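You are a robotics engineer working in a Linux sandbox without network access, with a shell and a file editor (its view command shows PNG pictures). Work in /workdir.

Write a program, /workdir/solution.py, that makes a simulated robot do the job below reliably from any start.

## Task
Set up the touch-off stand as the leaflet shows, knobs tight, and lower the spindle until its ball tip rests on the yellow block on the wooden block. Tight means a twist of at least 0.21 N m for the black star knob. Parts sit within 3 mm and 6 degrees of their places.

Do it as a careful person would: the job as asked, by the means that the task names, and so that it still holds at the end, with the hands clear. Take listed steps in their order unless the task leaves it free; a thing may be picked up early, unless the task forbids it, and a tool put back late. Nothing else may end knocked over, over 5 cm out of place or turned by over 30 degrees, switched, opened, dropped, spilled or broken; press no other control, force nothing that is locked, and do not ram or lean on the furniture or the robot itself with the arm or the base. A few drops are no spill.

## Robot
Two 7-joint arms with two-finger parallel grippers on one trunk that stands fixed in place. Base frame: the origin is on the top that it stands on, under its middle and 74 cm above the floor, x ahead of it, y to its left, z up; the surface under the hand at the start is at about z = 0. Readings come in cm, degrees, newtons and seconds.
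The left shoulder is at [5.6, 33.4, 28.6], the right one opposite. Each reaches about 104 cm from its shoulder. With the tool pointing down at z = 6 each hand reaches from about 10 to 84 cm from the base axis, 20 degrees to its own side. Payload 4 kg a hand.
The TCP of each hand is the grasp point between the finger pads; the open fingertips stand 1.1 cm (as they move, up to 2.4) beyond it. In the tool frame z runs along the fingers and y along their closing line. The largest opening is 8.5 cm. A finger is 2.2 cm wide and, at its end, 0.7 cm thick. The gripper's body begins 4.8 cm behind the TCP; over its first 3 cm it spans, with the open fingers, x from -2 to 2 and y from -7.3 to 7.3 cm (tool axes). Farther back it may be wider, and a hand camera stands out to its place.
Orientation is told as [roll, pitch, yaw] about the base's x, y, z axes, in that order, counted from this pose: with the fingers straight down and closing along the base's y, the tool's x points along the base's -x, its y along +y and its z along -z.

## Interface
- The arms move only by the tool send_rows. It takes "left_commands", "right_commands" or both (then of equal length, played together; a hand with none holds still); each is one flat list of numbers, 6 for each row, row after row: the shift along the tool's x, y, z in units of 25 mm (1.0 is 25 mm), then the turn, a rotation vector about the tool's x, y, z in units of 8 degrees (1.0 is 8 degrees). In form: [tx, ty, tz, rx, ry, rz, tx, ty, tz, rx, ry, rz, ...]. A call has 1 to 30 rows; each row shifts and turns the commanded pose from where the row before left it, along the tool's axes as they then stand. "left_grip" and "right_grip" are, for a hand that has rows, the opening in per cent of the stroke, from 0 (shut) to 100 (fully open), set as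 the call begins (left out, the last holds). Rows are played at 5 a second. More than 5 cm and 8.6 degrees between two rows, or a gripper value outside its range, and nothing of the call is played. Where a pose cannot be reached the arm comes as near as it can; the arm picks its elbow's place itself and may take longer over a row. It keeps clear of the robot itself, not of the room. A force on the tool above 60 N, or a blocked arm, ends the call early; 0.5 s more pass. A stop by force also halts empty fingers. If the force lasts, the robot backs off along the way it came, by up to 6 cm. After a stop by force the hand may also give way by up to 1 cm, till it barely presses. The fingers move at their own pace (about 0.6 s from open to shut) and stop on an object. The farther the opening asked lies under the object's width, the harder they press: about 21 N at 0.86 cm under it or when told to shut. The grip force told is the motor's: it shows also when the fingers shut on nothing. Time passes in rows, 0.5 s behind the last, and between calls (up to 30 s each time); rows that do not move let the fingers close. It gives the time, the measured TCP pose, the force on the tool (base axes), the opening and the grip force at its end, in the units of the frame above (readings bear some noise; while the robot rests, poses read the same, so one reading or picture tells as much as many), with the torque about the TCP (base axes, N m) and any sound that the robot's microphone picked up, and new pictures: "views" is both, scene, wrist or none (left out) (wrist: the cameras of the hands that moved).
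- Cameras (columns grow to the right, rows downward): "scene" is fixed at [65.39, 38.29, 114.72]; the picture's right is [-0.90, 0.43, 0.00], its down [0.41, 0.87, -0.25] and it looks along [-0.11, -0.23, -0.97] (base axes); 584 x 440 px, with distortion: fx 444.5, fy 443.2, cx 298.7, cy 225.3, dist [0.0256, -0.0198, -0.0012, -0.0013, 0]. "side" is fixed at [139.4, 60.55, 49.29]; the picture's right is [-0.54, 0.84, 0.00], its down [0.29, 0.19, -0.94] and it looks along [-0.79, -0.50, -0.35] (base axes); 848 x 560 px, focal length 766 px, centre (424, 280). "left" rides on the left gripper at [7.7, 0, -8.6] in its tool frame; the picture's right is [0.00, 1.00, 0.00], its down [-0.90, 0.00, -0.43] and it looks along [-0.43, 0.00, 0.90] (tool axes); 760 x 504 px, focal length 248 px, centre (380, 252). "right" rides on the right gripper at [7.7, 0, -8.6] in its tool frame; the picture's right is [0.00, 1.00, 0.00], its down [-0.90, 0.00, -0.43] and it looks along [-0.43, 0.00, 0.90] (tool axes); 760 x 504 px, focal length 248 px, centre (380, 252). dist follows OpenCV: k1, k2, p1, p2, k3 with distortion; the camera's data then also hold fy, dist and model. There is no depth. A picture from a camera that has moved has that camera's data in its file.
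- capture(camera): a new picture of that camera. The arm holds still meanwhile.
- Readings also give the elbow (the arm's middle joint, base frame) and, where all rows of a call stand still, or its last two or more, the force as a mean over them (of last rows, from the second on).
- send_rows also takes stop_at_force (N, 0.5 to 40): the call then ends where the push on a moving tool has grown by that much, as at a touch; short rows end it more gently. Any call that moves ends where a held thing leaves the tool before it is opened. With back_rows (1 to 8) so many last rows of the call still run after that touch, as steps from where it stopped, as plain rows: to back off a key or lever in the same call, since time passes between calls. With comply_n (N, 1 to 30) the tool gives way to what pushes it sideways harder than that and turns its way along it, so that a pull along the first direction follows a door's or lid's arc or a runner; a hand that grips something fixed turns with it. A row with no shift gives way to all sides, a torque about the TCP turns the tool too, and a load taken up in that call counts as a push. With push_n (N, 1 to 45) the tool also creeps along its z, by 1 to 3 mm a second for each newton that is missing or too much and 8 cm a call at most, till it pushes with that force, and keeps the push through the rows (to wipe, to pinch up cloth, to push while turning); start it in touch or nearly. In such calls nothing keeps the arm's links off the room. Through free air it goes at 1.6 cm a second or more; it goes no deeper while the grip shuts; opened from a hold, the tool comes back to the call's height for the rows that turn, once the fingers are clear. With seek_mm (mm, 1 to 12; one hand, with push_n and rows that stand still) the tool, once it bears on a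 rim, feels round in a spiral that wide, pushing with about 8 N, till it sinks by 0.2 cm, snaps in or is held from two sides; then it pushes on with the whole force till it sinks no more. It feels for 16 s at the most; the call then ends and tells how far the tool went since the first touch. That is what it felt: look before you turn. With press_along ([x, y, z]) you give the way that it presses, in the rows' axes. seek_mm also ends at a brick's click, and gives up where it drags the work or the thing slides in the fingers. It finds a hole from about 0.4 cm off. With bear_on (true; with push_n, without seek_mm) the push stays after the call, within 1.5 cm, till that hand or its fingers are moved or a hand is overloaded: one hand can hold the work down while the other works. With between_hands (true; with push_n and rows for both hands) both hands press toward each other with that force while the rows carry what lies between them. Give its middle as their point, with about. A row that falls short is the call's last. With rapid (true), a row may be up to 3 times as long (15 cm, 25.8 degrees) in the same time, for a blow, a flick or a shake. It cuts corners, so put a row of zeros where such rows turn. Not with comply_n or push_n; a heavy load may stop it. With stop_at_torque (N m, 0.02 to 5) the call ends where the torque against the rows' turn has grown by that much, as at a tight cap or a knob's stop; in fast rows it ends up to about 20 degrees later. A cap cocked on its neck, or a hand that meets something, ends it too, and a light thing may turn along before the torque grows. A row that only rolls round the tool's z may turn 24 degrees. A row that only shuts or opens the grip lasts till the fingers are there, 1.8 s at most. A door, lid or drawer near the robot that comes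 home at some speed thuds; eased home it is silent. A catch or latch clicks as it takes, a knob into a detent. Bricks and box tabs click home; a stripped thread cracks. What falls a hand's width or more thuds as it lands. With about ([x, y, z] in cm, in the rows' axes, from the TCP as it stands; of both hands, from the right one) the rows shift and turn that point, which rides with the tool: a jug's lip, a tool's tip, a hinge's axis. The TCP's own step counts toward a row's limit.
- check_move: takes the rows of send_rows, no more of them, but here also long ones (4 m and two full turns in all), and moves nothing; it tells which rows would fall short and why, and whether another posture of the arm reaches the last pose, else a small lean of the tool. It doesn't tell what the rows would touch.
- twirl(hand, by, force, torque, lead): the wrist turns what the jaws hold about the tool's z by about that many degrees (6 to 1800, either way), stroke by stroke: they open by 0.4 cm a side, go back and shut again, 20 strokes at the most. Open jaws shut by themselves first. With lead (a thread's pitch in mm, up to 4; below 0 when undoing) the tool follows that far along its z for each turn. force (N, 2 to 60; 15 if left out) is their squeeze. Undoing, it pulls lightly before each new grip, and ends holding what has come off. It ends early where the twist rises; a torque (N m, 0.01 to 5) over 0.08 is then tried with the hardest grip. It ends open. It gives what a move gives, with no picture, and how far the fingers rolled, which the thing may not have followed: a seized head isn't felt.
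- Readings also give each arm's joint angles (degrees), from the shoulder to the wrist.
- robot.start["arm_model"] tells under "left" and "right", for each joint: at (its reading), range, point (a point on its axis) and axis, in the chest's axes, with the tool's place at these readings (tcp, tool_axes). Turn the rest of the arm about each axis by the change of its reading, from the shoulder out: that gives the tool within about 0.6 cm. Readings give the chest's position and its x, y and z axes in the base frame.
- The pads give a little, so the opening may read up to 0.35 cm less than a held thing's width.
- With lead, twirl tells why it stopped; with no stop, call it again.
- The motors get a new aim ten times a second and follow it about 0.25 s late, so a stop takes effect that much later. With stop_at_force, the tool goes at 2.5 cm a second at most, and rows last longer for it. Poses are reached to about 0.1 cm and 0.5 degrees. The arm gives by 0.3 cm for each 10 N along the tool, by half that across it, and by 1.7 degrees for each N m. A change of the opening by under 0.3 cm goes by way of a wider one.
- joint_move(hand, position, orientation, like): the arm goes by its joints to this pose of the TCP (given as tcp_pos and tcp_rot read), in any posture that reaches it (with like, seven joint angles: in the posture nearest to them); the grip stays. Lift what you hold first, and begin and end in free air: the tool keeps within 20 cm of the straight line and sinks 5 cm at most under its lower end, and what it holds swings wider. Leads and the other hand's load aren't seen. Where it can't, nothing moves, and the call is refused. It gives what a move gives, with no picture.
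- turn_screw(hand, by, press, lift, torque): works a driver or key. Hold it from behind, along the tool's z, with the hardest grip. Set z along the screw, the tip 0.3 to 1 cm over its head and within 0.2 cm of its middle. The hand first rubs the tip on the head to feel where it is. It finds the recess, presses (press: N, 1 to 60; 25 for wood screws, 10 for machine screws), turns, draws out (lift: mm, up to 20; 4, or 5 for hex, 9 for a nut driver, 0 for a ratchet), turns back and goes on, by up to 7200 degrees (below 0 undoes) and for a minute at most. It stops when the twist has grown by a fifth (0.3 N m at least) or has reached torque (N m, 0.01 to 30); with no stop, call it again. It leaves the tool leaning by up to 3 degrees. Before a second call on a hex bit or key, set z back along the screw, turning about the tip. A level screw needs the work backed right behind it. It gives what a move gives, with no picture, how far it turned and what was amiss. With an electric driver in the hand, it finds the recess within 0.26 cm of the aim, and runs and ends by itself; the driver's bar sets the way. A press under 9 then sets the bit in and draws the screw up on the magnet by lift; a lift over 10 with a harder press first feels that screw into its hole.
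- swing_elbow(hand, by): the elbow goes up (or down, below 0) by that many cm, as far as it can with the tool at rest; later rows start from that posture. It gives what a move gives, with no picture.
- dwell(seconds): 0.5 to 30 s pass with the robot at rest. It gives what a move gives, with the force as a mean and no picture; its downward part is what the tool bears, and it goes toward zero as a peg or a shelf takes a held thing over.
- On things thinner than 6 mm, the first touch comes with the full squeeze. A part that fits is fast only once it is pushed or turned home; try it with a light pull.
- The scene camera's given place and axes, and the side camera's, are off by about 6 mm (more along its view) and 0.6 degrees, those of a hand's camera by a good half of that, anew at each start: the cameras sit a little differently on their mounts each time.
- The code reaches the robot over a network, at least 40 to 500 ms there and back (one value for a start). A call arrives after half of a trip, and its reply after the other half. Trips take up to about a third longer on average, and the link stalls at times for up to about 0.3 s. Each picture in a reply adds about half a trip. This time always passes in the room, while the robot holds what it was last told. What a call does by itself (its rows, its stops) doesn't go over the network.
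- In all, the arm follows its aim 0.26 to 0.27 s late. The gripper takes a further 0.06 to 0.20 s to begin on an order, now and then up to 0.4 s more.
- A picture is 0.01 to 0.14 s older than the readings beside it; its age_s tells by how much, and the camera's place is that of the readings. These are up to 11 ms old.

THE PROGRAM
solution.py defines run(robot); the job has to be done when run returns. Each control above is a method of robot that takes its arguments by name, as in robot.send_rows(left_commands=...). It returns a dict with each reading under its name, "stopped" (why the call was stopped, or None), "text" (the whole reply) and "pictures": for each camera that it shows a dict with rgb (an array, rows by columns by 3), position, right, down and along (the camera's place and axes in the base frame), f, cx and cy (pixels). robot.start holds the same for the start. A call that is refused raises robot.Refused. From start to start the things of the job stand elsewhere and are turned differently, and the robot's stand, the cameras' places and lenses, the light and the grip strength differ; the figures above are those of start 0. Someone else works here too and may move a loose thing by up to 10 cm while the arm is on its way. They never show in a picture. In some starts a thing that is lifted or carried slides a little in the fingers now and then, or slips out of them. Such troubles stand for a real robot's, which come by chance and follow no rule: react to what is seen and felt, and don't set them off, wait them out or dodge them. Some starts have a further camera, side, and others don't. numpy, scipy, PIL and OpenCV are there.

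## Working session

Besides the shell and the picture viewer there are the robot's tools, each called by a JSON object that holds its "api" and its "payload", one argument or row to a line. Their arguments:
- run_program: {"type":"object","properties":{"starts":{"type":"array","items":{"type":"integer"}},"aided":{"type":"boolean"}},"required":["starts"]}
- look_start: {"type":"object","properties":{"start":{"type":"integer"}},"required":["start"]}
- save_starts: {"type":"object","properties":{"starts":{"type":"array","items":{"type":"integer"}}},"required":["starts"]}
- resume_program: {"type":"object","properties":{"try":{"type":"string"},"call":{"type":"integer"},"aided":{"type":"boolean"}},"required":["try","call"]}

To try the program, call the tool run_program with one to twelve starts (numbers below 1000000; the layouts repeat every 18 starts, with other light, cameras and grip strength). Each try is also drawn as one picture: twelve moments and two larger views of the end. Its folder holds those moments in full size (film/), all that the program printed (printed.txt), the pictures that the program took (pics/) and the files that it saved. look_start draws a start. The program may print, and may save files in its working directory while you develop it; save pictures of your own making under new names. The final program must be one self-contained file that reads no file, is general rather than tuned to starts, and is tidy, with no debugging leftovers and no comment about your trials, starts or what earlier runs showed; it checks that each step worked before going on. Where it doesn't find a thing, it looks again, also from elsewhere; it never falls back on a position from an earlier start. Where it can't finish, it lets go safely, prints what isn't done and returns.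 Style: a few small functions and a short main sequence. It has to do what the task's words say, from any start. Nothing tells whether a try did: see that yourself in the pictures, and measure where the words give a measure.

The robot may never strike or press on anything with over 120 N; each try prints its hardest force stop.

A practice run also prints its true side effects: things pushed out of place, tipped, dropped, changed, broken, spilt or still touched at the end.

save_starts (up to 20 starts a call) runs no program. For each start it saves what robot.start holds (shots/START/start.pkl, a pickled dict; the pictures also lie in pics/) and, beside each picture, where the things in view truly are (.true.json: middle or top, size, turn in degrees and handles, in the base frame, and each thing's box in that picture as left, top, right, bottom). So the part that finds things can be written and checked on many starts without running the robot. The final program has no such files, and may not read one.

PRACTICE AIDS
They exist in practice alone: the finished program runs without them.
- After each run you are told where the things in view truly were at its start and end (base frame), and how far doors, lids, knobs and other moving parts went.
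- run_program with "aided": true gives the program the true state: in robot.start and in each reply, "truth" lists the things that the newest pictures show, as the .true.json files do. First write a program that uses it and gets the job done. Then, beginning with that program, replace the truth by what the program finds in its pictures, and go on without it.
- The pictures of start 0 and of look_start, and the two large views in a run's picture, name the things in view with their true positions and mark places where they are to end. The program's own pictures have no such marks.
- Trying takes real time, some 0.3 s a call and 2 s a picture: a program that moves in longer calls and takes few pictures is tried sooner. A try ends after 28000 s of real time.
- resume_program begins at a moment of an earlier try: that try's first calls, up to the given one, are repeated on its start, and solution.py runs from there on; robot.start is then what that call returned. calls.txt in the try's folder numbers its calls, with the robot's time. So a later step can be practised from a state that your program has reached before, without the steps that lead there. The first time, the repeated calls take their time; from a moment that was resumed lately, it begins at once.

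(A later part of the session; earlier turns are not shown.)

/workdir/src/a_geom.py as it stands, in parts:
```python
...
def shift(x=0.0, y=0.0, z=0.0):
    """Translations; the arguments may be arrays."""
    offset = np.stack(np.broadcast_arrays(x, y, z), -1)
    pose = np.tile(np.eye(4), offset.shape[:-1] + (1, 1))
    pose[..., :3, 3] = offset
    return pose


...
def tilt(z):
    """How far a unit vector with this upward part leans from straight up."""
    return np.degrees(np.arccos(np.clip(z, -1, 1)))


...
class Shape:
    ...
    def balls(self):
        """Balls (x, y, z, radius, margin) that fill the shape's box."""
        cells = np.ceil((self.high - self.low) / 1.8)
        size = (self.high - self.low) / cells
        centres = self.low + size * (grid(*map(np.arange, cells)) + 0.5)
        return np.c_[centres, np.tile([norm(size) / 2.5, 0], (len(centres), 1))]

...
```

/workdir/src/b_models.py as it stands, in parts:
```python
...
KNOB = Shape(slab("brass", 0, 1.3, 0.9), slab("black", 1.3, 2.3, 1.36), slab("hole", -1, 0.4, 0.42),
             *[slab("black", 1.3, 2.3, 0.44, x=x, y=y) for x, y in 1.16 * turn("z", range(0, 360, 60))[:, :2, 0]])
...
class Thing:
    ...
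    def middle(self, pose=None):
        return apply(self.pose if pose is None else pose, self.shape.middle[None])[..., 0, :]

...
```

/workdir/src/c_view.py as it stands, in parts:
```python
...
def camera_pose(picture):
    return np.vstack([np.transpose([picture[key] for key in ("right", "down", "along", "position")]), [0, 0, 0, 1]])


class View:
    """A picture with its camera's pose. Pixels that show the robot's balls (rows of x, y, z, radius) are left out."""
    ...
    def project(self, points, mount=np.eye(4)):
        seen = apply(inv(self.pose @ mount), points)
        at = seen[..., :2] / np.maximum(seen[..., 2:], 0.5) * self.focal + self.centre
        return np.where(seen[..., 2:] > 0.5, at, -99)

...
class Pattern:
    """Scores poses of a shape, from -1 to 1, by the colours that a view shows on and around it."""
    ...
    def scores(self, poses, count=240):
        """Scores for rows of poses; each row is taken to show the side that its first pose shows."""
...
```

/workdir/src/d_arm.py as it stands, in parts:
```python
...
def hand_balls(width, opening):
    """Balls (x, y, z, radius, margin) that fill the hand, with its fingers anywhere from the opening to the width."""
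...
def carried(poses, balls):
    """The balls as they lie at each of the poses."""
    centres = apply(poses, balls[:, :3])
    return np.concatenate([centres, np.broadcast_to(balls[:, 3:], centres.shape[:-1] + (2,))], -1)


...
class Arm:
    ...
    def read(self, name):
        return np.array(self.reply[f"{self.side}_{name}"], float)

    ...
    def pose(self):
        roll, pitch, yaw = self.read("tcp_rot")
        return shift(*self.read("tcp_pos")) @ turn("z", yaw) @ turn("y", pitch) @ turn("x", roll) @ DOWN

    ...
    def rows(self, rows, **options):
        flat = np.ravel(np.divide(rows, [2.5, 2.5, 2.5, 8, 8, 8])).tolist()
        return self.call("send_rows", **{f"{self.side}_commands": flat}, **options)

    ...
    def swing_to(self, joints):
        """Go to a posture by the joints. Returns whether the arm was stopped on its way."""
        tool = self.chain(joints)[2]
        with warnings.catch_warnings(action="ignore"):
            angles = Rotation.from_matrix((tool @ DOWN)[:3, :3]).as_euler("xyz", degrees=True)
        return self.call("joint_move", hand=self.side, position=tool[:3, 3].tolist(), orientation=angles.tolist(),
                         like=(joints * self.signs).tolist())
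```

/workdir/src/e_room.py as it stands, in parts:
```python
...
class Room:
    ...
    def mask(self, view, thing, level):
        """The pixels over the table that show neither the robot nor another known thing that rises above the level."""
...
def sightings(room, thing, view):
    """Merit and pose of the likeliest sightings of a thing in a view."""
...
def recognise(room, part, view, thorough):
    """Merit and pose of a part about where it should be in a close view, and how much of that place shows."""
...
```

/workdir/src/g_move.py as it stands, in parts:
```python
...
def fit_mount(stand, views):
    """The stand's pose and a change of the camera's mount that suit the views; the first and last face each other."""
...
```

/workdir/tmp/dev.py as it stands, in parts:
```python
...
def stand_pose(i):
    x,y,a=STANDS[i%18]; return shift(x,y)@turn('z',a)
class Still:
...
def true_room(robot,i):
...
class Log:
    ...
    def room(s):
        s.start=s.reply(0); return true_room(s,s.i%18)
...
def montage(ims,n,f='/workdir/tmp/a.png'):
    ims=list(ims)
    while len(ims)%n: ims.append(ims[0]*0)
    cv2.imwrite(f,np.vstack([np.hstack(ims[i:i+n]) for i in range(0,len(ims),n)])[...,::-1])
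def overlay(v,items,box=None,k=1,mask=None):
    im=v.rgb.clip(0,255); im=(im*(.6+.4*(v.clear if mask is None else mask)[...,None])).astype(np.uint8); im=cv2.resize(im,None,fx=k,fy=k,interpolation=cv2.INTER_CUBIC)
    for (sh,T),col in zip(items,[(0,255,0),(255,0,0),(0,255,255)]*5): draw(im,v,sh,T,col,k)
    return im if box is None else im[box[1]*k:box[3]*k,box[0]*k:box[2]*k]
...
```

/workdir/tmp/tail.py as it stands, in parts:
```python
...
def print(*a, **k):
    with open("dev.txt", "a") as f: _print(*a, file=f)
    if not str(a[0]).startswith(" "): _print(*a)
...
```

```bash
cd /workdir; ls runs/027_start222/pics/*.png | sed 's/.*\///' | tr '\n' ' '; echo; awk '{printf "%s:%s:%s ",$1,$2,$4}' runs/027_start222/calls.txt | cut -c1-9000 | sed 's/joint_move/J/g; s/send_rows/R/g; s/capture/C/g' | cut -c1200-; cat src/b_models.py
```

```text
000_left.png 000_right.png 000_scene.png 000_side.png 006_left.png 010_left.png 014_left.png 020_right.png 024_right.png 028_right.png 032_right.png 045_right.png 056_right.png 060_right.png 072_right.png 081_right.png 087_left.png 096_left.png 097_right.png 098_scene.png 099_side.png 102_left.png 115_left.png 123_left.png 128_right.png 139_left.png 141_right.png 142_scene.png 143_side.png 146_right.png 151_right.png 160_left.png 161_left.png 162_right.png 163_scene.png 164_side.png 170_right.png 174_right.png 178_left.png 183_left.png 184_left.png 185_right.png 186_scene.png 187_side.png 194_right.png 197_right.png 202_left.png 205_left.png 208_left.png 213_right.png 217_right.png 221_left.png 225_left.png 230_left.png 235_right.png 239_right.png 245_left.png 248_left.png 252_left.png 257_right.png 260_right.png 264_right.png 269_left.png 273_right.png 278_left.png 283_left.png 284_left.png 285_right.png 286_scene.png 287_side.png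 293_right.png 297_right.png 301_left.png 304_left.png 309_right.png 312_right.png 319_left.png 323_left.png 327_left.png 332_left.png 337_right.png 341_right.png 346_left.png 350_left.png 354_left.png 358_left.png 361_left.png 366_right.png 371_left.png 375_right.png 379_left.png 
C 113:284.4:C 114:285.2:C 115:295.1:J 116:296.9:R 117:297.4:C 118:309.9:J 119:311.7:J 120:312.9:R 121:313.4:C 122:326.9:J 123:330.6:J 124:334.1:J 125:340.9:J 126:343.9:J 127:345.6:R 128:346.1:C 129:350.0:C 130:350.8:C 131:351.5:C 132:352.2:C 133:367.2:J 134:370.4:J 135:373.5:J 136:374.7:R 137:375.1:C 138:389.4:J 139:390.6:R 140:391.2:C 141:395.6:J 142:399.7:J 143:400.9:R 144:401.4:C 145:421.2:J 146:423.3:J 147:424.6:R 148:425.1:C 149:429.1:C 150:429.8:C 151:430.6:C 152:431.3:C 153:443.3:J 154:448.8:J 155:451.2:J 156:454.2:J 157:455.4:R 158:455.9:C 159:468.3:J 160:469.6:R 161:470.1:C 162:474.6:J 163:477.8:J 164:479.0:R 165:479.4:C 166:484.2:J 167:485.4:R 168:485.9:C 169:490.2:J 170:491.4:R 171:492.0:C 172:496.8:J 173:498.6:J 174:501.7:J 175:502.9:R 176:503.4:C 177:508.3:J 178:509.4:R 179:509.9:C 180:516.1:J 181:520.4:J 182:521.6:R 183:522.1:C 184:526.8:J 185:528.6:J 186:529.9:R 187:530.4:C 188:535.8:J 189:538.8:J 190:539.9:R 191:540.4:C 192:546.6:J 193:550.6:J 194:552.6:J 195:553.8:R 196:554.2:C 197:558.2:J 198:562.0:J 199:563.2:R 200:563.6:C 201:569.6:J 202:572.6:J 203:576.9:J 204:578.1:R 205:578.6:C 206:582.4:J 207:583.6:R 208:584.1:C 209:590.0:J 210:591.7:J 211:592.9:R 212:593.4:C 213:598.7:J 214:603.4:J 215:604.6:R 216:605.1:C 217:611.5:J 218:612.7:R 219:613.2:C 220:623.9:J 221:627.9:J 222:629.0:R 223:629.5:C 224:635.5:J 225:640.8:J 226:642.0:R 227:642.4:C 228:648.5:J 229:656.3:J 230:657.4:R 231:657.9:C 232:663.9:J 233:668.3:J 234:669.5:R 235:670.0:C 236:706.1:J 237:708.3:J 238:709.5:R 239:710.0:C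 240:714.2:C 241:714.9:C 242:715.7:C 243:716.5:C 244:728.5:J 245:735.3:J 246:737.2:J 247:740.4:J 248:741.6:R 249:742.0:C 250:756.8:J 251:758.0:R 252:758.5:C 253:762.8:J 254:766.9:J 255:768.0:R 256:768.5:C 257:773.5:J 258:774.8:R 259:775.3:C 260:780.6:J 261:783.0:J 262:786.4:J 263:787.6:R 264:788.1:C 265:793.0:J 266:794.2:R 267:794.6:C 268:799.6:J 269:803.1:J 270:806.8:J 271:808.8:J 272:810.1:R 273:810.5:C 274:815.0:J 275:819.1:J 276:820.2:R 277:820.7:C 278:830.7:J 279:833.0:J 280:834.2:R 281:834.7:C 282:838.7:J 283:842.5:J 284:843.7:R 285:844.2:C 286:850.5:J 287:853.6:J 288:856.5:J 289:857.6:R 290:858.1:C 291:864.8:J 292:872.7:J 293:873.9:R 294:874.3:C 295:879.8:J 296:881.4:J 297:885.1:J 298:886.4:R 299:886.9:C 300:890.8:J 301:892.1:R 302:892.5:C 303:898.0:J 304:900.4:J 305:901.6:R 306:902.0:C 307:905.3:J 308:909.2:J 309:910.4:R 310:910.9:C 311:916.6:J 312:917.8:R 313:918.3:C 314:922.5:J 315:924.9:J 316:929.9:J 317:931.1:R 318:931.6:C 319:937.2:J 320:942.1:J 321:943.4:R 322:943.9:C 323:950.5:J 324:959.3:J 325:960.5:R 326:961.0:C 327:968.1:J 328:972.5:J 329:973.7:R 330:974.1:C 331:1008.9:J 
# ---------------------------------------------------------------- the things of the job

PLATE_TOP, PIN_X, POST_X, POST_TOP = 1.4, 4.7, 8.8, 11.75
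STAND = Shape(
    slab("plate", 0, PLATE_TOP, 13.5, 6, 0.2),
    slab("yellow", PLATE_TOP - 0.02, PLATE_TOP + 0.003, 6.05, 0.7, 0.02, y=-4.95),
    *[slab("white", PLATE_TOP - 0.02, PLATE_TOP, 0.43, x=12.3 * i, y=4.8 * j) for i in BOTH for j in BOTH],
    *[slab("any", PLATE_TOP, PLATE_TOP + 1.3, 0.42, x=PIN_X * i) for i in BOTH],
    *[slab("cream", PLATE_TOP, POST_TOP, 1.2, x=POST_X * i) for i in BOTH],
    *[slab("steel", POST_TOP, POST_TOP + 1.2, 0.59, x=POST_X * i) for i in BOTH],
    *[slab("steel", POST_TOP, POST_TOP + 2.55, 0.35, x=POST_X * i) for i in BOTH])
HOLDER = Shape(slab("white", 0, 0.6, 4.15, 3, 0.3), slab("white", 0.6, 8, 2.65), slab("hole", 1, 10, 1.95))
LEAFLET = Shape(slab("any", -7, -0.1, 21, 14.85, 0.02), slab("white", -0.1, 0, 21, 14.85, 0.02))
WOOD = Shape(slab("wood", 0, 3.6, 6, 2.7, 0.2), slab("steel", 3.6, 4.1, 5.98, 2.68, 0.2),
             slab("wood", 3.5, 3.6, 3.08, 2.08, 0.05), slab("hole", 3.6, 6, 3.08, 2.08, 0.05),
             *[slab("hole", -2, 6, 0.48, x=PIN_X * i) for i in BOTH])
YELLOW = Shape(slab("yellow", 0, 1.73, 3, 2, 0.6), slab("any", 1.7, 2.39, 2.6, 1.6, 0.45),
               slab("yellow", 2.38, 2.39, 2.6, 1.6, 0.45), slab("yellow", 2.39, 2.394, 2.15, 1.2, 0.5),
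               slab("yellow", 2.394, 2.398, 1.92, 0.97, 0.3))
BRIDGE = Shape(slab("blue", 0, 1.6, 10.28, 2.68, 0.2), slab("hole", -2, 4, 2.2),
               *[slab("hole", -2, 4, 0.66, x=POST_X * i) for i in BOTH])
BUSHING = Shape(slab("yellow", 0, 2.2, 2.13), slab("yellow", 2.2, 3.1, 2.52), slab("hole", -2, 5, 1.88),
                slab("hole", 2.95, 5, 2.04))
KNOB = Shape(slab("brass", 0, 1.3, 0.9), slab("black", 1.3, 2.3, 1.36), slab("hole", -1, 0.4, 0.42),
             *[slab("black", 1.3, 2.3, 0.44, x=x, y=y) for x, y in 1.16 * turn("z", range(0, 360, 60))[:, :2, 0]])
SPINDLE = Shape(slab("red", 0.05, 0.58, 0.3), slab("any", 0.5, 2.2, 0.1), slab("black", 2.2, 3.25, 0.81),
                slab("any", 3.25, 4.2, 1.25), slab("steel", 4.2, 11.17, 1.8), slab("red", 9.8, 10.58, 1.82),
                slab("black", 11.17, 12.72, 1.81))


POLE = [(Shape(slab("any", 0, 5, 5.6), slab("any", 5, 12, 4), slab("any", 7.3, 10.2, 8.7, 2.7, 1, x=-1.5)), shift()),
        (Shape(slab("any", 0, 80, 2.6)), shift(z=10) @ turn("y", -10.5))]
UPRIGHT, ON_END, ON_SIDE, INVERTED = turn("y", 0), turn("y", 90), turn("x", 90), turn("y", 180)


def resting(shape, *turns):
    """Poses of the shape, turned in these ways, that lie on the plane z = 0 with its middle over the origin."""
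    return np.array([shift(*-apply(way, shape.middle[None])[0, :2], -apply(way, shape.points)[:, 2].min()) @ way
                     for way in turns])


@dataclass(eq=False)
class Thing:
    name: str
    shape: Shape
    colours: str  # the colours to look for
    rests: np.ndarray  # the ways it can lie; each needs no fewer turnings than the one before
    holds: list = ()  # where to grip it: a frame with y along the closing line, the width there, and a cost
    symmetry: int = 2  # so many turns about its z look alike
    seat: np.ndarray = None  # its place on the stand
    entry: float = 0  # how far over its seat it may first touch
    fall: float = 0  # how far over its seat it is let go
    play: float = 0.45  # and by how much more it may be
    lean: float = 40  # how far from straight down the hand may lean there
    pose: np.ndarray = None  # None while it is not known where it is
    seated: bool = False
    fumbles: int = 0  # how often in a row a hand has gone for it without getting hold of it
    searches: int = 0  # how often the whole table was searched for it in vain
    last: np.ndarray = None  # where it was when it was lost
    missed: list = field(default_factory=list)  # places where it seemed to be and was not
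    laid: list = field(default_factory=list)  # poses that it has been laid down in

    def middle(self, pose=None):
        return apply(self.pose if pose is None else pose, self.shape.middle[None])[..., 0, :]

    def covers(self, point):
        """Whether a point lies in the thing or hard by it."""
        return self.pose is not None and self.shape.boxes(apply(inv(self.pose), point[None]), 1.1)[0]

    def lose(self):
        self.last, self.pose = self.middle(), None

    def dismiss(self):
        """Lose the thing, and be wary of seeing it at this place again."""
        self.missed.append(self.middle())
        self.lose()

    def doubt(self, pose):
        """How much less a sighting counts if it is an unusual one, or one that has misled before."""
        at, tumbled = self.middle(pose), pose[2, :3] @ self.rests[0, 2, :3] < 0.7
        misled = 0.15 * sum(norm(at - spot) < 3 for spot in self.missed)
        if self.last is None:
            return misled + 0.1 * tumbled
        strayed = np.clip(norm((at - self.last)[:2]) / 300 - 0.06, 0, 0.12)
        return misled + 0.03 * tumbled + 0.07 * (at[2] > POST_TOP) + strayed

    def alike(self):
        return turn("z", np.arange(self.symmetry) * 360 / self.symmetry)

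    def nearest(self, pose, wanted):
        """Of the poses that look like this one, the nearest to the wanted one."""
        return min(pose @ self.alike(), key=lambda each: norm((each - wanted)[:3, :3]))


def parts_in_order():
    """The loose parts in the leaflet's order."""
    def knob(name, x):
        return Thing(name, KNOB, "black brass", resting(KNOB, UPRIGHT, *turn("y", [65, 90]) @ turn("z", 30), INVERTED),
                     [(shift(z=1.85), 3.1, 0), (shift(z=0.4), 1.8, 4), (shift(z=1.8) @ turn("x", 35), 3.3, 20)], 24,
                     shift(x, 0, 13.4), entry=1, fall=0.75, play=0.5, lean=1)

    return [
        Thing("wooden block", WOOD, "wood", resting(WOOD, UPRIGHT, ON_END, ON_SIDE, INVERTED),
              [(shift(z=2.9), 5.4, 0), (shift(1.8, 0, 2.9), 5.4, 0.3), (shift(z=2.05) @ ON_SIDE, 4.1, 4)], 2,
              shift(z=PLATE_TOP), entry=1.3),
        Thing("yellow block", YELLOW, "yellow", resting(YELLOW, UPRIGHT, ON_SIDE, ON_END, INVERTED),
              [(shift(z=1.45), 4, 0), (shift(z=1.45) @ turn("z", 90), 6, 0)], 2, shift(z=5), entry=0.5, play=0.18),
        Thing("bridge", BRIDGE, "blue", resting(BRIDGE, UPRIGHT),
              [(shift(z=0.95), 5.36, 0), (shift(2, 0, 0.95), 5.36, 0.6)], 2, shift(z=11.8), entry=2.6),
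        knob("first knob", -POST_X), knob("second knob", POST_X),
        Thing("bushing", BUSHING, "yellow", resting(BUSHING, UPRIGHT, turn("y", 80), INVERTED),
              [(shift(z=2.65), 5.05, 0), (shift(z=0.8), 4.26, 4)], 24, shift(z=11.2), entry=2.2, fall=0.7, play=0.7),
        Thing("spindle", SPINDLE, "red", resting(SPINDLE, ON_END, INVERTED),
              [(shift(z=9.2), 3.6, 0), (shift(z=10.6), 3.6, 1), (shift(z=6.4), 3.6, 4)], 24,
              shift(z=7.4), entry=7, play=0.8, lean=100)]
```

View /workdir/runs/027_start222/film.png

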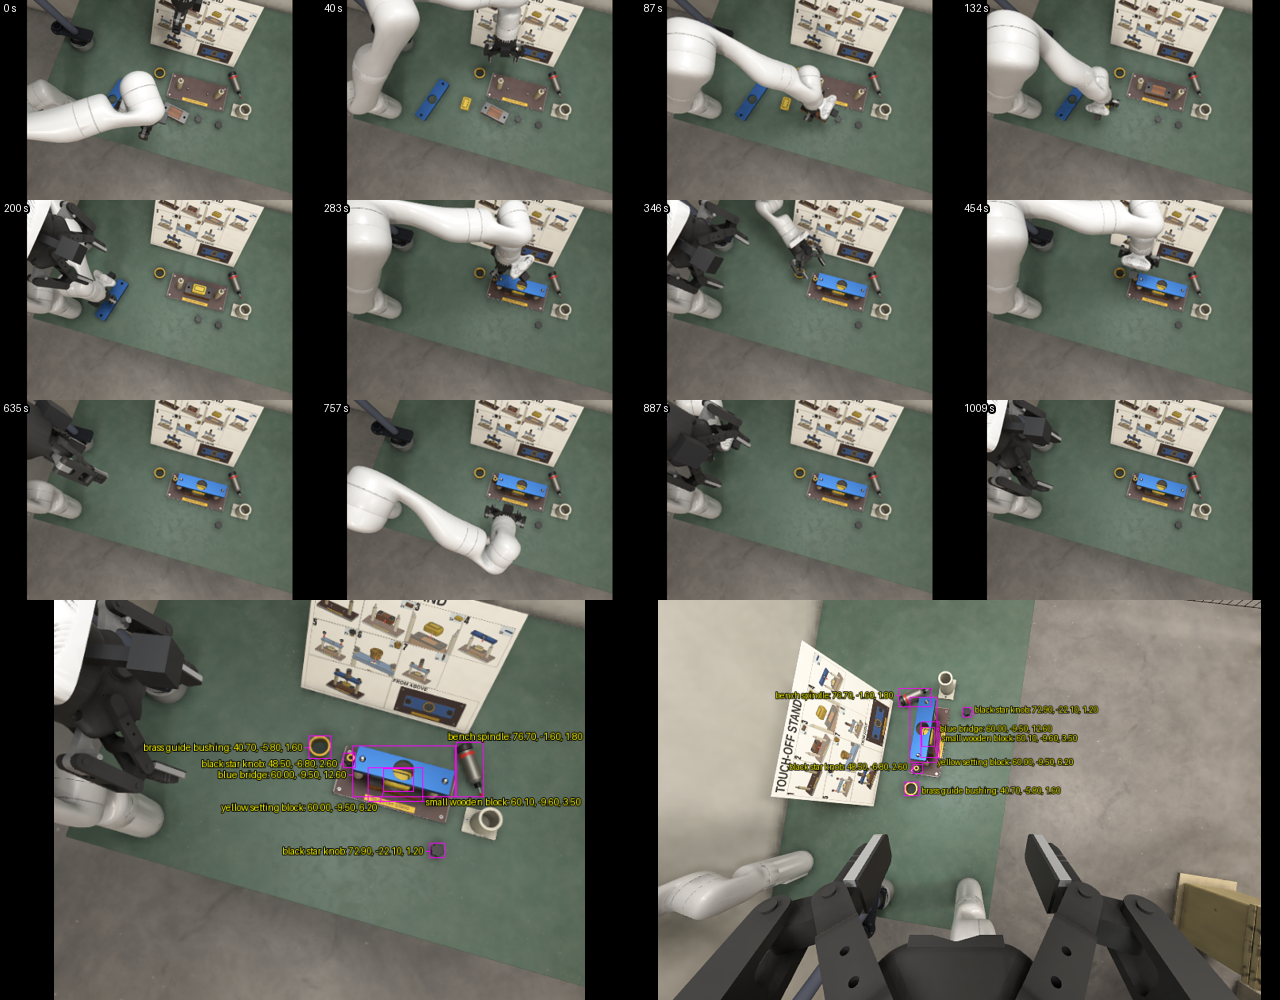

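```bash
cd /workdir; export OMP_NUM_THREADS=1 OPENBLAS_NUM_THREADS=1; python3 - <<'E'
import cv2,numpy as np
ims=[]
for n in '139_left 146_right 151_right 160_left 170_right 174_right 178_left 183_left 194_right 197_right 283_left 293_right'.split():
    im=cv2.imread(f'runs/027_start222/pics/{n}.png'); im=cv2.resize(im,(608,403)); cv2.putText(im,n,(5,20),0,.6,(0,255,255),2); ims.append(im)
cv2.imwrite('tmp/a.png',np.vstack([np.hstack(ims[i:i+3]) for i in range(0,12,3)]))
E
sed -n 100,135p runs/027_start222/calls.txt | tr '\n' ';'
```

```text
100 260.0 s send_rows;101 260.4 s capture;102 263.6 s send_rows;103 265.0 s send_rows;104 268.6 s send_rows;105 270.6 s send_rows;106 272.6 s send_rows;107 274.0 s send_rows;108 278.4 s send_rows;109 280.1 s joint_move;110 282.5 s joint_move;111 283.0 s capture;112 283.7 s capture;113 284.4 s capture;114 285.2 s capture;115 295.1 s joint_move;116 296.9 s send_rows;117 297.4 s capture;118 309.9 s joint_move;119 311.7 s joint_move;120 312.9 s send_rows;121 313.4 s capture;122 326.9 s joint_move;123 330.6 s joint_move;124 334.1 s joint_move;125 340.9 s joint_move;126 343.9 s joint_move;127 345.6 s send_rows;128 346.1 s capture;129 350.0 s capture;130 350.8 s capture;131 351.5 s capture;132 352.2 s capture;133 367.2 s joint_move;134 370.4 s joint_move;135 373.5 s joint_move;
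```

View /workdir/tmp/a.png

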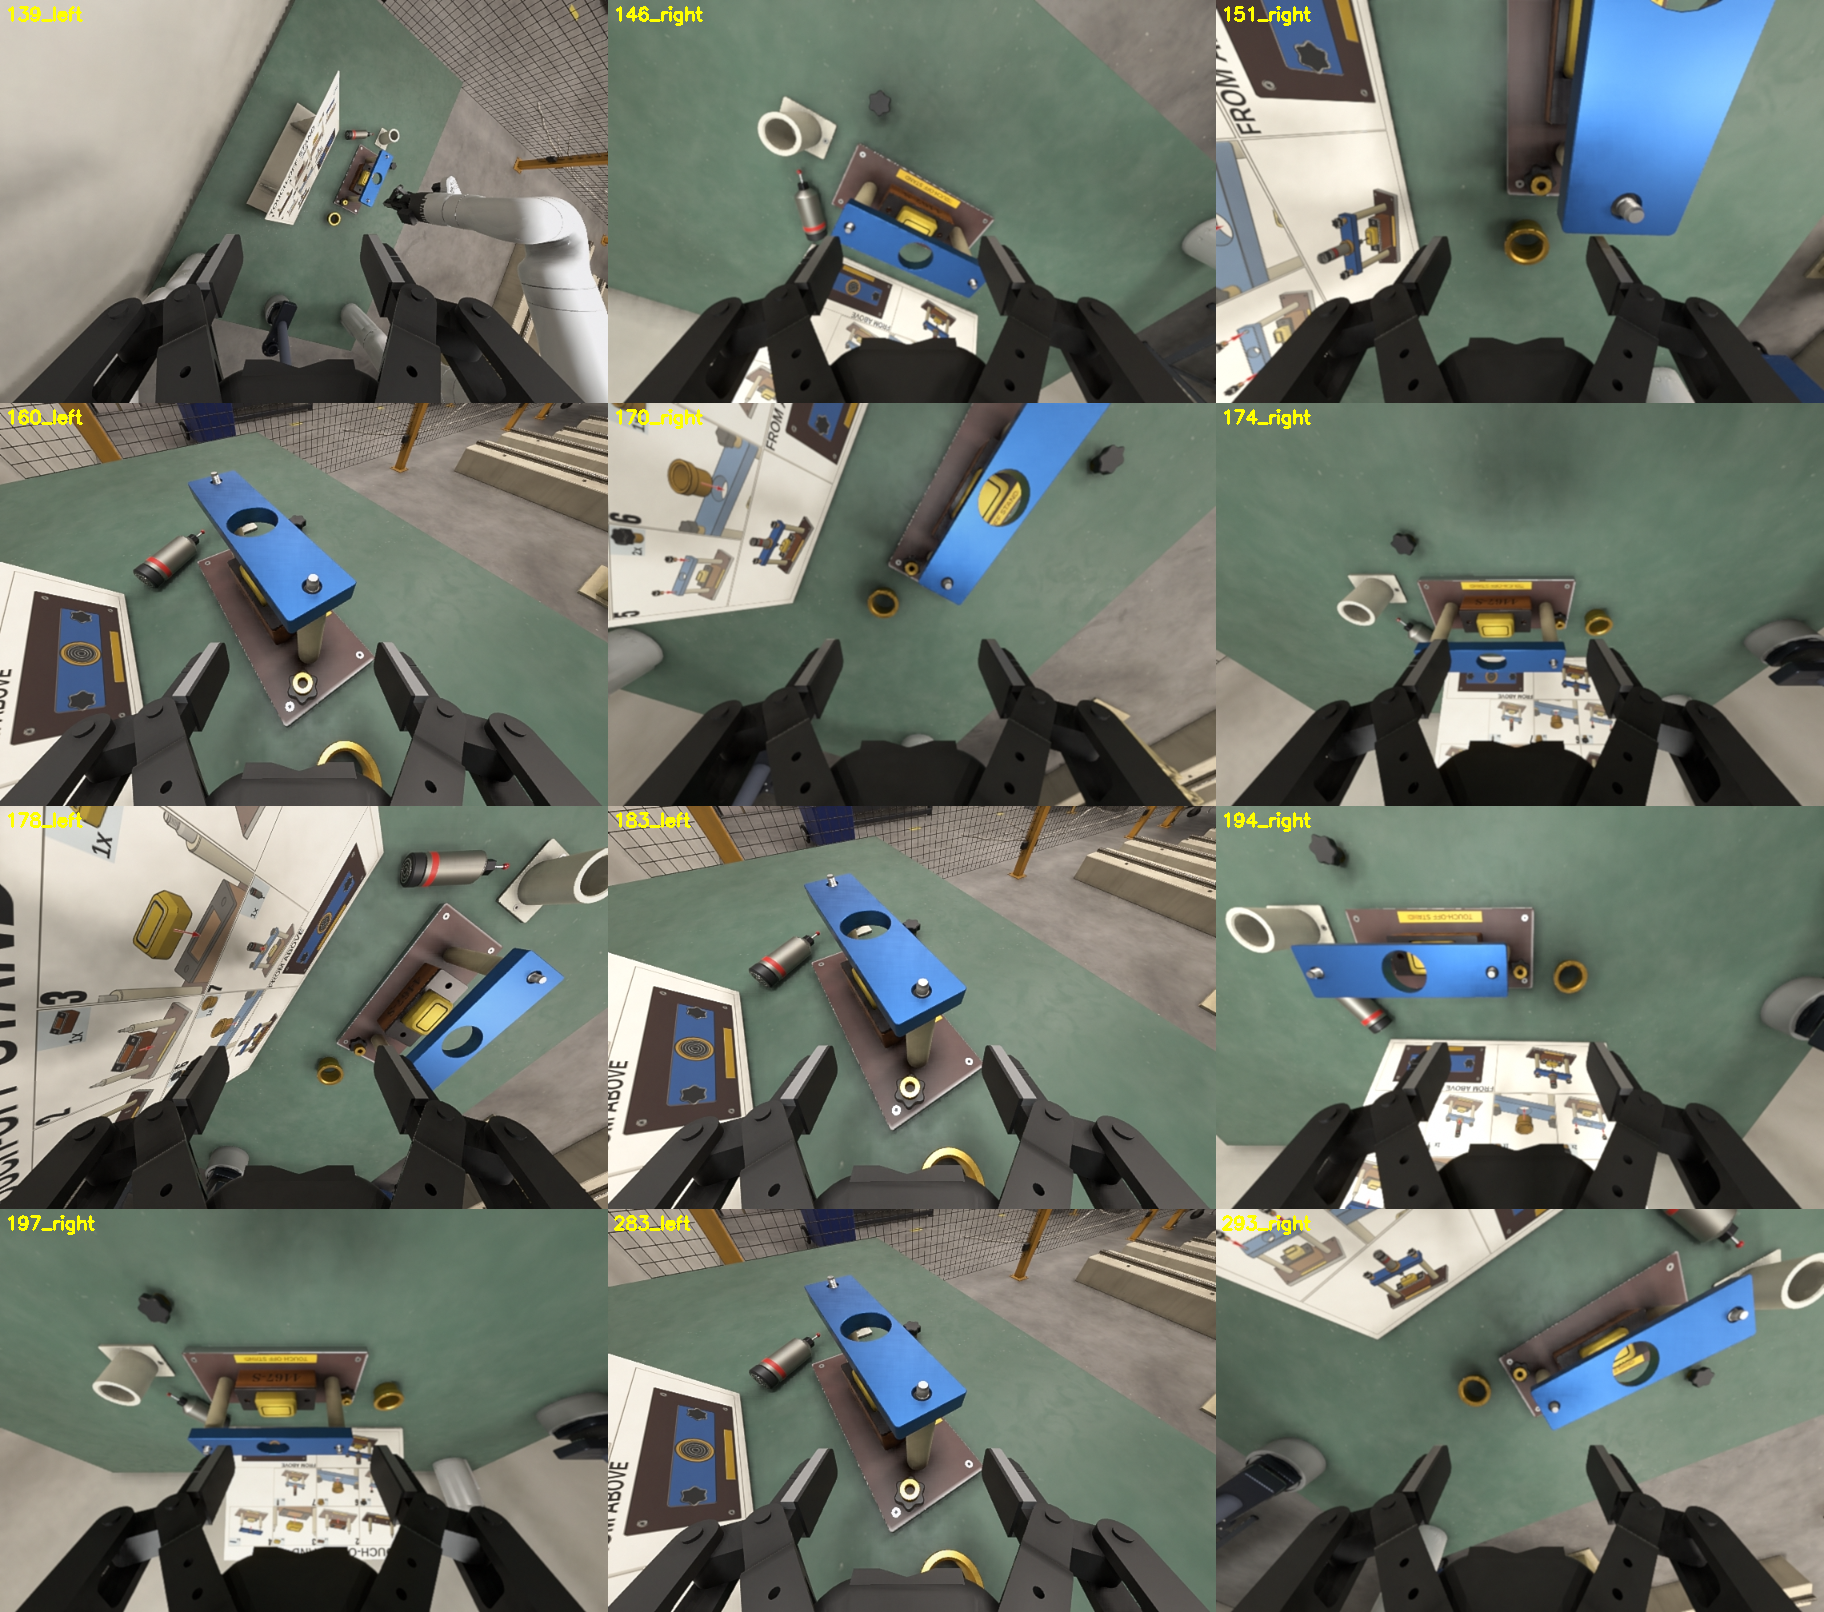

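```bash
cd /workdir; export OMP_NUM_THREADS=1 OPENBLAS_NUM_THREADS=1; cat > tmp/pj.py <<'E'
exec(open('/workdir/tmp/dev.py').read())
class Pics:
    """views from the pictures and json files of a final-build run"""
    def __init__(s,name):
        s.dir=f'/workdir/runs/{name}/pics/'; s.i=int(name.split('start')[-1]); s.room=true_room(Still(s.i%18),s.i%18); s.ch={}
        s.names=sorted((f.split('/')[-1][:-4] for f in glob.glob(s.dir+'*.png')),key=lambda n:int(n.split('_')[0]))
        hand=[n for n in s.names if n[:3]!='000'][:6]
        for grp in (hand[:3],hand[3:]):
            st,s.ch[grp[0].split('_')[1]]=fit_mount(stand_pose(s.i),[s.view(n) for n in grp])
        s.room.stand.pose=st
    def view(s,n,opening=8.5):
        p=json.load(open(s.dir+n+'.json')); p['rgb']=cv2.imread(s.dir+n+'.png')[...,::-1]; c=n.split('_')[1]; T=camera_pose(p); balls=np.zeros((0,4))
        if c in('left','right'):
            arm=s.room.arms[c=='right']; balls=carried(T@inv(arm.mount),hand_balls(opening,opening))[:,:4]; balls=balls[norm(balls[:,:3]-T[:3,3],axis=1)>3]; T=T@s.ch.get(c,np.eye(4))
        return View(p,T,balls)
    def seat(s,n):
        for p in s.room.parts[:n]: p.seated=True; p.pose=s.room.stand.pose@p.seat
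E
cat > tmp/t102.py <<'E'
exec(open('/workdir/tmp/pj.py').read())
g=Pics('027_start222'); g.seat(3); room=g.room; k=room.parts[3]
for p in room.parts: print(p.name,p.middle())
if norm(k.middle()[:2]-[72.9,-22.1])<1: room.parts[4].pose=k.pose
T=shift(48.5,-6.8,1.4)@k.rests[3]
ims=[]
for n in '139_left 142_scene 151_right 160_left 170_right 174_right 178_left 183_left 194_right 197_right 283_left 293_right'.split():
    v=g.view(n); k.pose=T.copy(); k.last=np.array([55,-12,20.])
    m,P,shown=recognise(room,k,v,True); pat=Pattern(KNOB,v,room.mask(v,k,1.4))
    print(n,f'merit {m:.2f} shown {shown:.2f} colour {pat.scores(P[None,None],900)[0,0]:.2f} tilt {tilt(P[2,2]):.0f}',k.middle(P),'| sightings',[(round(a,2),k.middle(b).round(1).tolist(),round(tilt(b[2,2]))) for a,b in sightings(room,k,v)])
    c=v.project(k.middle(T)[None])[0].astype(int); r=40; box=(max(c[0]-r,0),max(c[1]-r,0),max(c[0]-r,0)+2*r,max(c[1]-r,0)+2*r)
    im=overlay(v,[(KNOB,P)],box,3,pat.mask); ev=[cv2.resize((v.likeness[x][box[1]:box[3],box[0]:box[2]].astype(np.float32)*255).astype(np.uint8),(240,240),interpolation=0) for x in ('black','plate','brass')]
    ims+=[im,np.dstack([ev[1],ev[2],ev[0]])]
montage(ims,6)
E
python3 tmp/t102.py
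```

```text
wooden block [60.01 -9.59  3.45]
yellow block [60.01 -9.59  6.2 ]
bridge [60.01 -9.59 12.6 ]
first knob [ 63.5  -22.     1.15]
second knob [ 72.9  -22.1    1.15]
bushing [40.7 -5.8  1.6]
spindle [76.71 -1.61  1.8 ]
139_left merit 0.56 shown 1.00 colour 0.36 tilt 180 [48.43 -7.07  2.55] | sightings [(np.float64(0.45), [64.0, -30.1, 1.1], 0), (np.float64(0.46), [57.7, -28.6, 1.1], 0), (np.float64(0.5), [48.4, -7.0, 2.5], 180), (np.float64(0.42), [49.2, -7.6, 2.8], 90)]
142_scene merit 0.53 shown 0.79 colour 0.47 tilt 0 [47.5  -4.74  2.55] | sightings [(np.float64(0.46), [47.9, -7.5, 2.8], 90), (np.float64(0.42), [48.2, -7.4, 2.8], 90), (np.float64(0.32), [60.2, -11.2, 14.7], 65), (np.float64(0.34), [60.4, -10.9, 14.8], 90)]
151_right merit 0.64 shown 1.00 colour 0.60 tilt 180 [48.5  -6.95  2.55] | sightings [(np.float64(0.59), [48.5, -6.9, 2.5], 180)]
160_left merit 0.46 shown 1.00 colour 0.43 tilt 0 [47.71 -5.09  2.55] | sightings [(np.float64(0.42), [48.4, -6.9, 2.5], 180), (np.float64(0.4), [47.5, -5.2, 2.5], 0)]
170_right merit 0.57 shown 1.00 colour 0.49 tilt 180 [48.45 -6.87  2.55] | sightings [(np.float64(0.16), [1.1, -22.3, 1.3], 65), (np.float64(0.15), [1.2, -22.1, 1.3], 65), (np.float64(0.39), [48.5, -7.2, 2.8], 90), (np.float64(0.54), [48.5, -6.9, 2.5], 180), (np.float64(0.32), [59.4, -8.4, 14.8], 90), (np.float64(0.32), [59.9, -8.9, 14.6], 180)]
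174_right merit 0.64 shown 0.74 colour 0.60 tilt 180 [48.5  -6.83  2.55] | sightings [(np.float64(0.53), [48.3, -6.7, 2.5], 180)]
178_left merit 0.76 shown 1.00 colour 0.66 tilt 180 [48.43 -7.04  2.55] | sightings [(np.float64(0.22), [-0.2, -10.2, 1.3], 65), (np.float64(0.2), [8.8, -25.9, 1.3], 65), (np.float64(0.72), [48.4, -7.0, 2.5], 180)]
183_left merit 0.42 shown 1.00 colour 0.42 tilt 0 [47.69 -5.12  2.55] | sightings [(np.float64(0.42), [48.4, -7.0, 2.5], 180), (np.float64(0.4), [47.7, -5.0, 2.5], 0)]
194_right merit 0.51 shown 1.00 colour 0.45 tilt 180 [48.49 -6.92  2.55] | sightings [(np.float64(0.24), [-1.4, 33.0, 1.1], 0), (np.float64(0.16), [-2.0, 33.6, 1.4], 90), (np.float64(0.42), [47.7, -6.7, 2.8], 90), (np.float64(0.46), [48.5, -6.9, 2.5], 180)]
197_right merit 0.65 shown 0.74 colour 0.67 tilt 180 [48.51 -6.83  2.55] | sightings [(np.float64(0.62), [48.5, -6.8, 2.5], 180)]
283_left merit 0.48 shown 1.00 colour 0.43 tilt 0 [47.54 -5.16  2.55] | sightings [(np.float64(0.42), [48.4, -6.9, 2.5], 180), (np.float64(0.37), [47.6, -5.3, 2.5], 0)]
293_right merit 0.58 shown 1.00 colour 0.49 tilt 180 [48.45 -6.93  2.55] | sightings [(np.float64(0.37), [48.4, -6.9, 2.8], 90), (np.float64(0.5), [48.4, -6.9, 2.5], 180), (np.float64(0.25), [59.1, -8.2, 14.8], 90), (np.float64(0.24), [59.3, -8.3, 14.8], 90)]
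```

View /workdir/tmp/a.png

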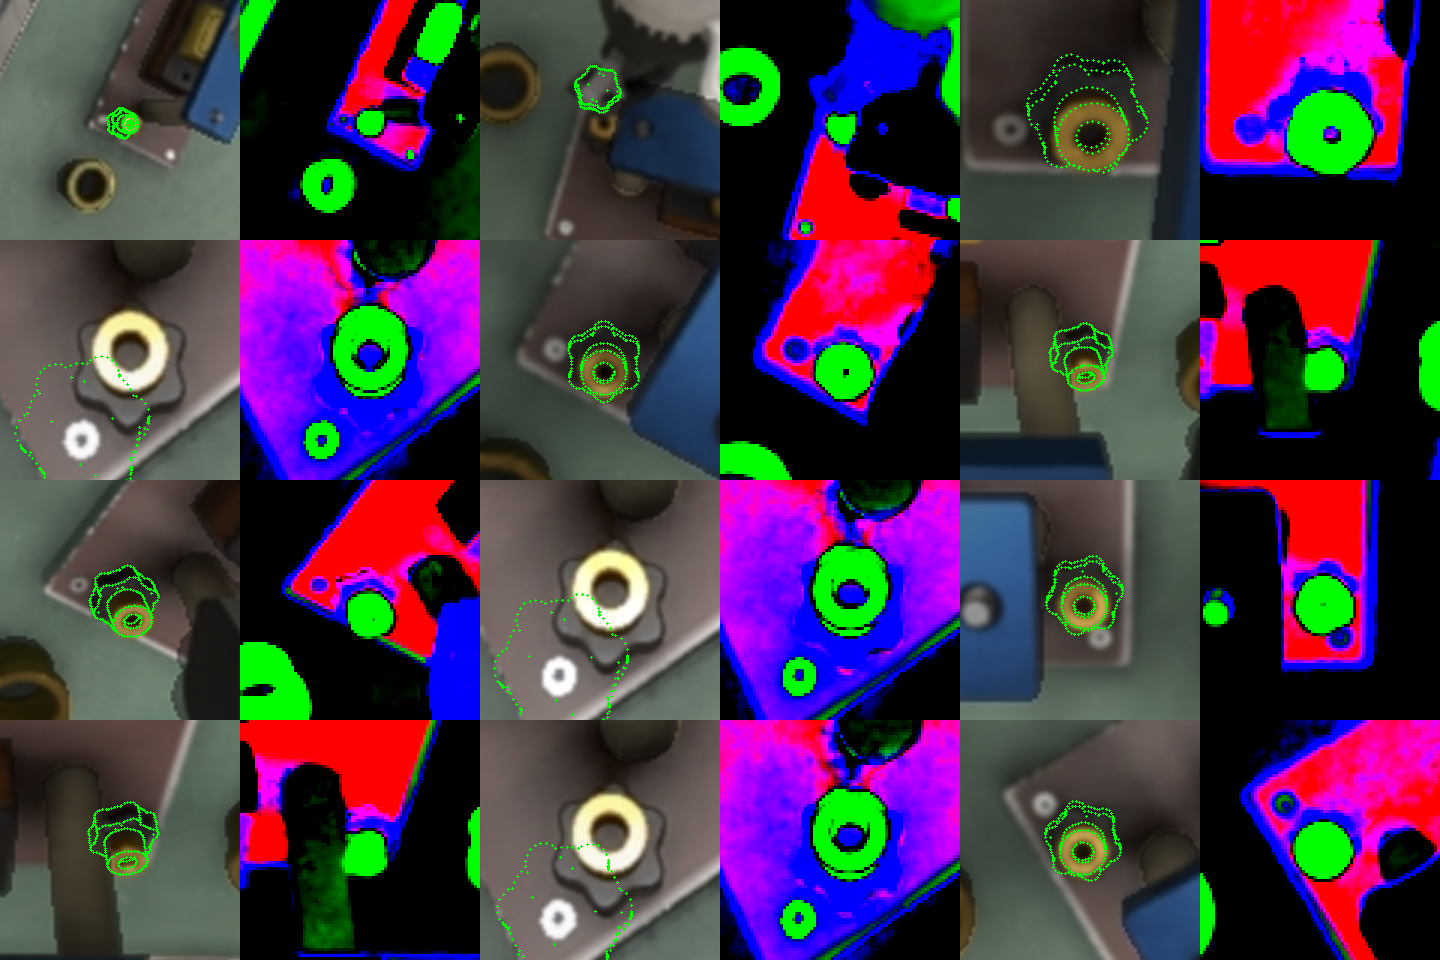

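View /workdir/runs/027_start228/film.png

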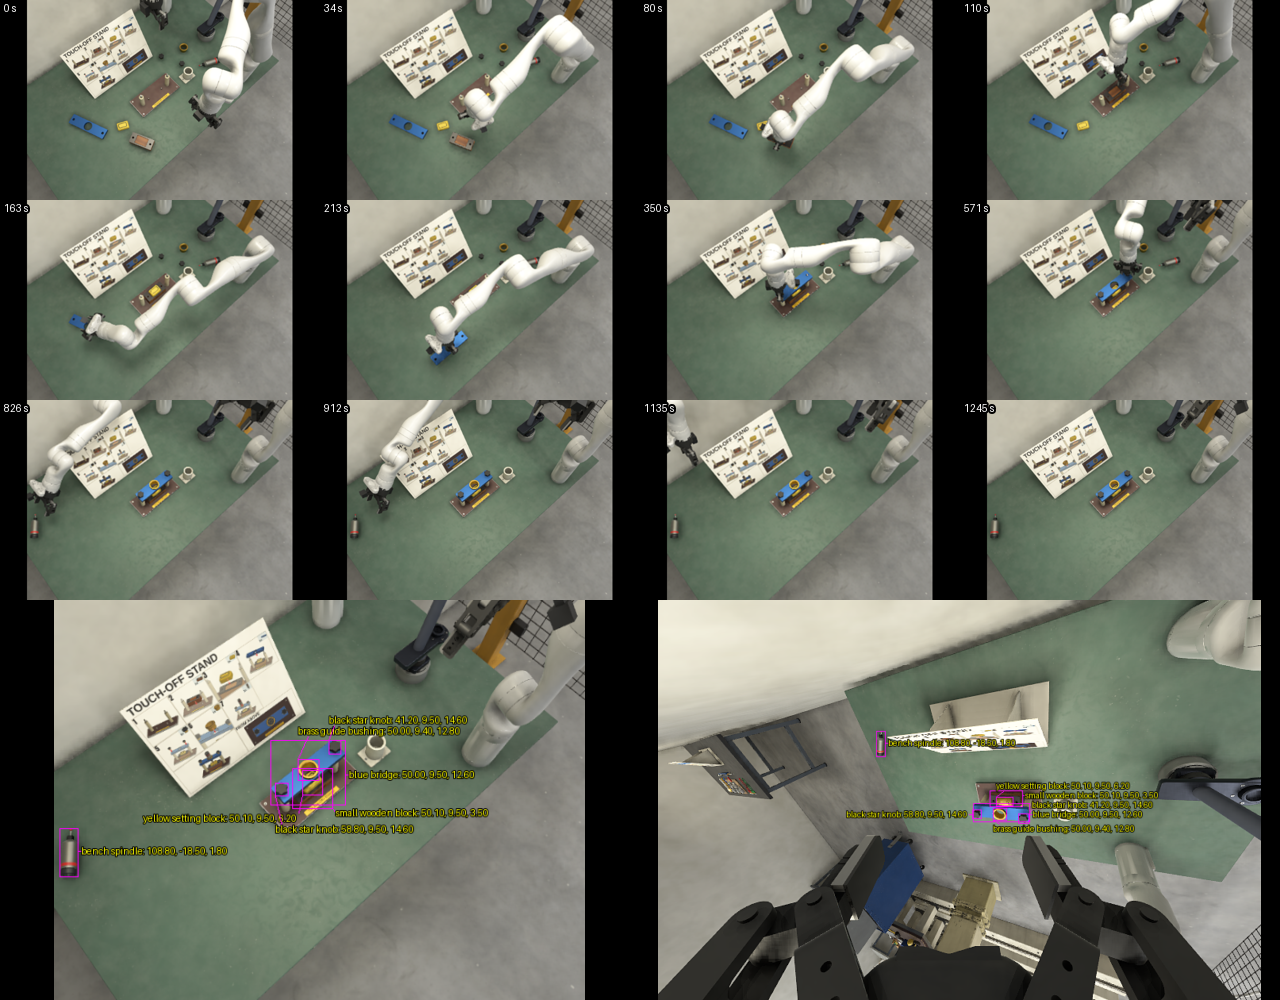

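```bash
cd /workdir; ls runs/027_start228/pics/*.png | sed 's/.*\///' | tr '\n' ' '; echo; sed -n 170,260p runs/027_start228/calls.txt | tr '\n' ';'
```

```text
000_left.png 000_right.png 000_scene.png 000_side.png 005_right.png 009_right.png 013_right.png 018_left.png 022_left.png 026_left.png 031_left.png 046_left.png 056_left.png 059_left.png 072_left.png 081_left.png 086_left.png 098_left.png 110_left.png 121_left.png 129_left.png 133_left.png 143_left.png 161_right.png 172_right.png 189_left.png 200_left.png 207_left.png 212_right.png 224_left.png 225_right.png 226_scene.png 227_side.png 231_left.png 235_right.png 240_right.png 241_left.png 242_right.png 243_scene.png 244_side.png 247_right.png 250_right.png 251_left.png 252_right.png 253_scene.png 254_side.png 257_right.png 260_right.png 261_left.png 262_right.png 263_scene.png 264_side.png 267_right.png 270_right.png 271_left.png 272_right.png 273_scene.png 274_side.png 278_right.png 281_right.png 285_right.png 289_left.png 293_right.png 298_right.png 302_left.png 305_left.png 308_left.png 312_right.png 316_right.png 320_left.png 323_left.png 327_left.png 330_left.png 333_left.png 336_left.png 339_left.png 343_left.png 348_right.png 351_right.png 356_right.png 357_left.png 358_right.png 359_scene.png 360_side.png 364_right.png 368_left.png 372_right.png 376_left.png 380_right.png 385_right.png 389_left.png 392_left.png 395_left.png 399_right.png 403_right.png 407_left.png 410_left.png 414_left.png 417_left.png 420_left.png 423_left.png 426_left.png 429_left.png 433_right.png 436_right.png 
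170 736.7 s capture;171 742.5 s joint_move;172 751.4 s joint_move;173 753.6 s joint_move;174 755.0 s send_rows;175 755.2 s capture;176 757.3 s send_rows;177 758.4 s send_rows;178 762.0 s send_rows;179 763.6 s send_rows;180 765.3 s send_rows;181 767.2 s send_rows;182 771.3 s send_rows;183 773.7 s joint_move;184 776.8 s joint_move;185 783.0 s joint_move;186 783.2 s capture;187 783.6 s capture;188 784.1 s capture;189 784.5 s capture;190 795.7 s joint_move;191 799.6 s joint_move;192 800.8 s send_rows;193 801.0 s capture;194 809.5 s joint_move;195 813.9 s joint_move;196 815.4 s send_rows;197 815.7 s capture;198 824.0 s joint_move;199 826.3 s joint_move;200 827.3 s send_rows;201 827.5 s capture;202 834.8 s capture;203 835.1 s capture;204 835.5 s capture;205 835.9 s capture;206 839.7 s joint_move;207 840.7 s send_rows;208 840.9 s capture;209 857.5 s joint_move;210 858.5 s send_rows;211 858.7 s capture;212 865.6 s capture;213 866.0 s capture;214 866.4 s capture;215 866.8 s capture;216 878.6 s joint_move;217 879.6 s send_rows;218 879.8 s capture;219 887.5 s joint_move;220 888.4 s send_rows;221 888.6 s capture;222 895.8 s capture;223 896.2 s capture;224 896.6 s capture;225 897.0 s capture;226 899.5 s joint_move;227 900.4 s send_rows;228 900.6 s capture;229 908.3 s joint_move;230 909.2 s send_rows;231 909.4 s capture;232 910.7 s capture;233 911.1 s capture;234 911.5 s capture;235 911.9 s capture;236 916.3 s joint_move;237 919.0 s joint_move;238 920.0 s send_rows;239 920.2 s capture;240 923.5 s joint_move;241 924.5 s send_rows;242 924.8 s capture;243 930.0 s joint_move;244 932.8 s joint_move;245 933.7 s send_rows;246 934.0 s capture;247 939.1 s joint_move;248 944.0 s joint_move;249 945.0 s send_rows;250 945.2 s capture;251 950.9 s joint_move;252 954.5 s joint_move;253 955.4 s send_rows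;254 955.7 s capture;255 958.1 s joint_move;256 960.2 s joint_move;257 961.1 s send_rows;258 961.4 s capture;259 966.0 s joint_move;260 970.4 s joint_move;
```

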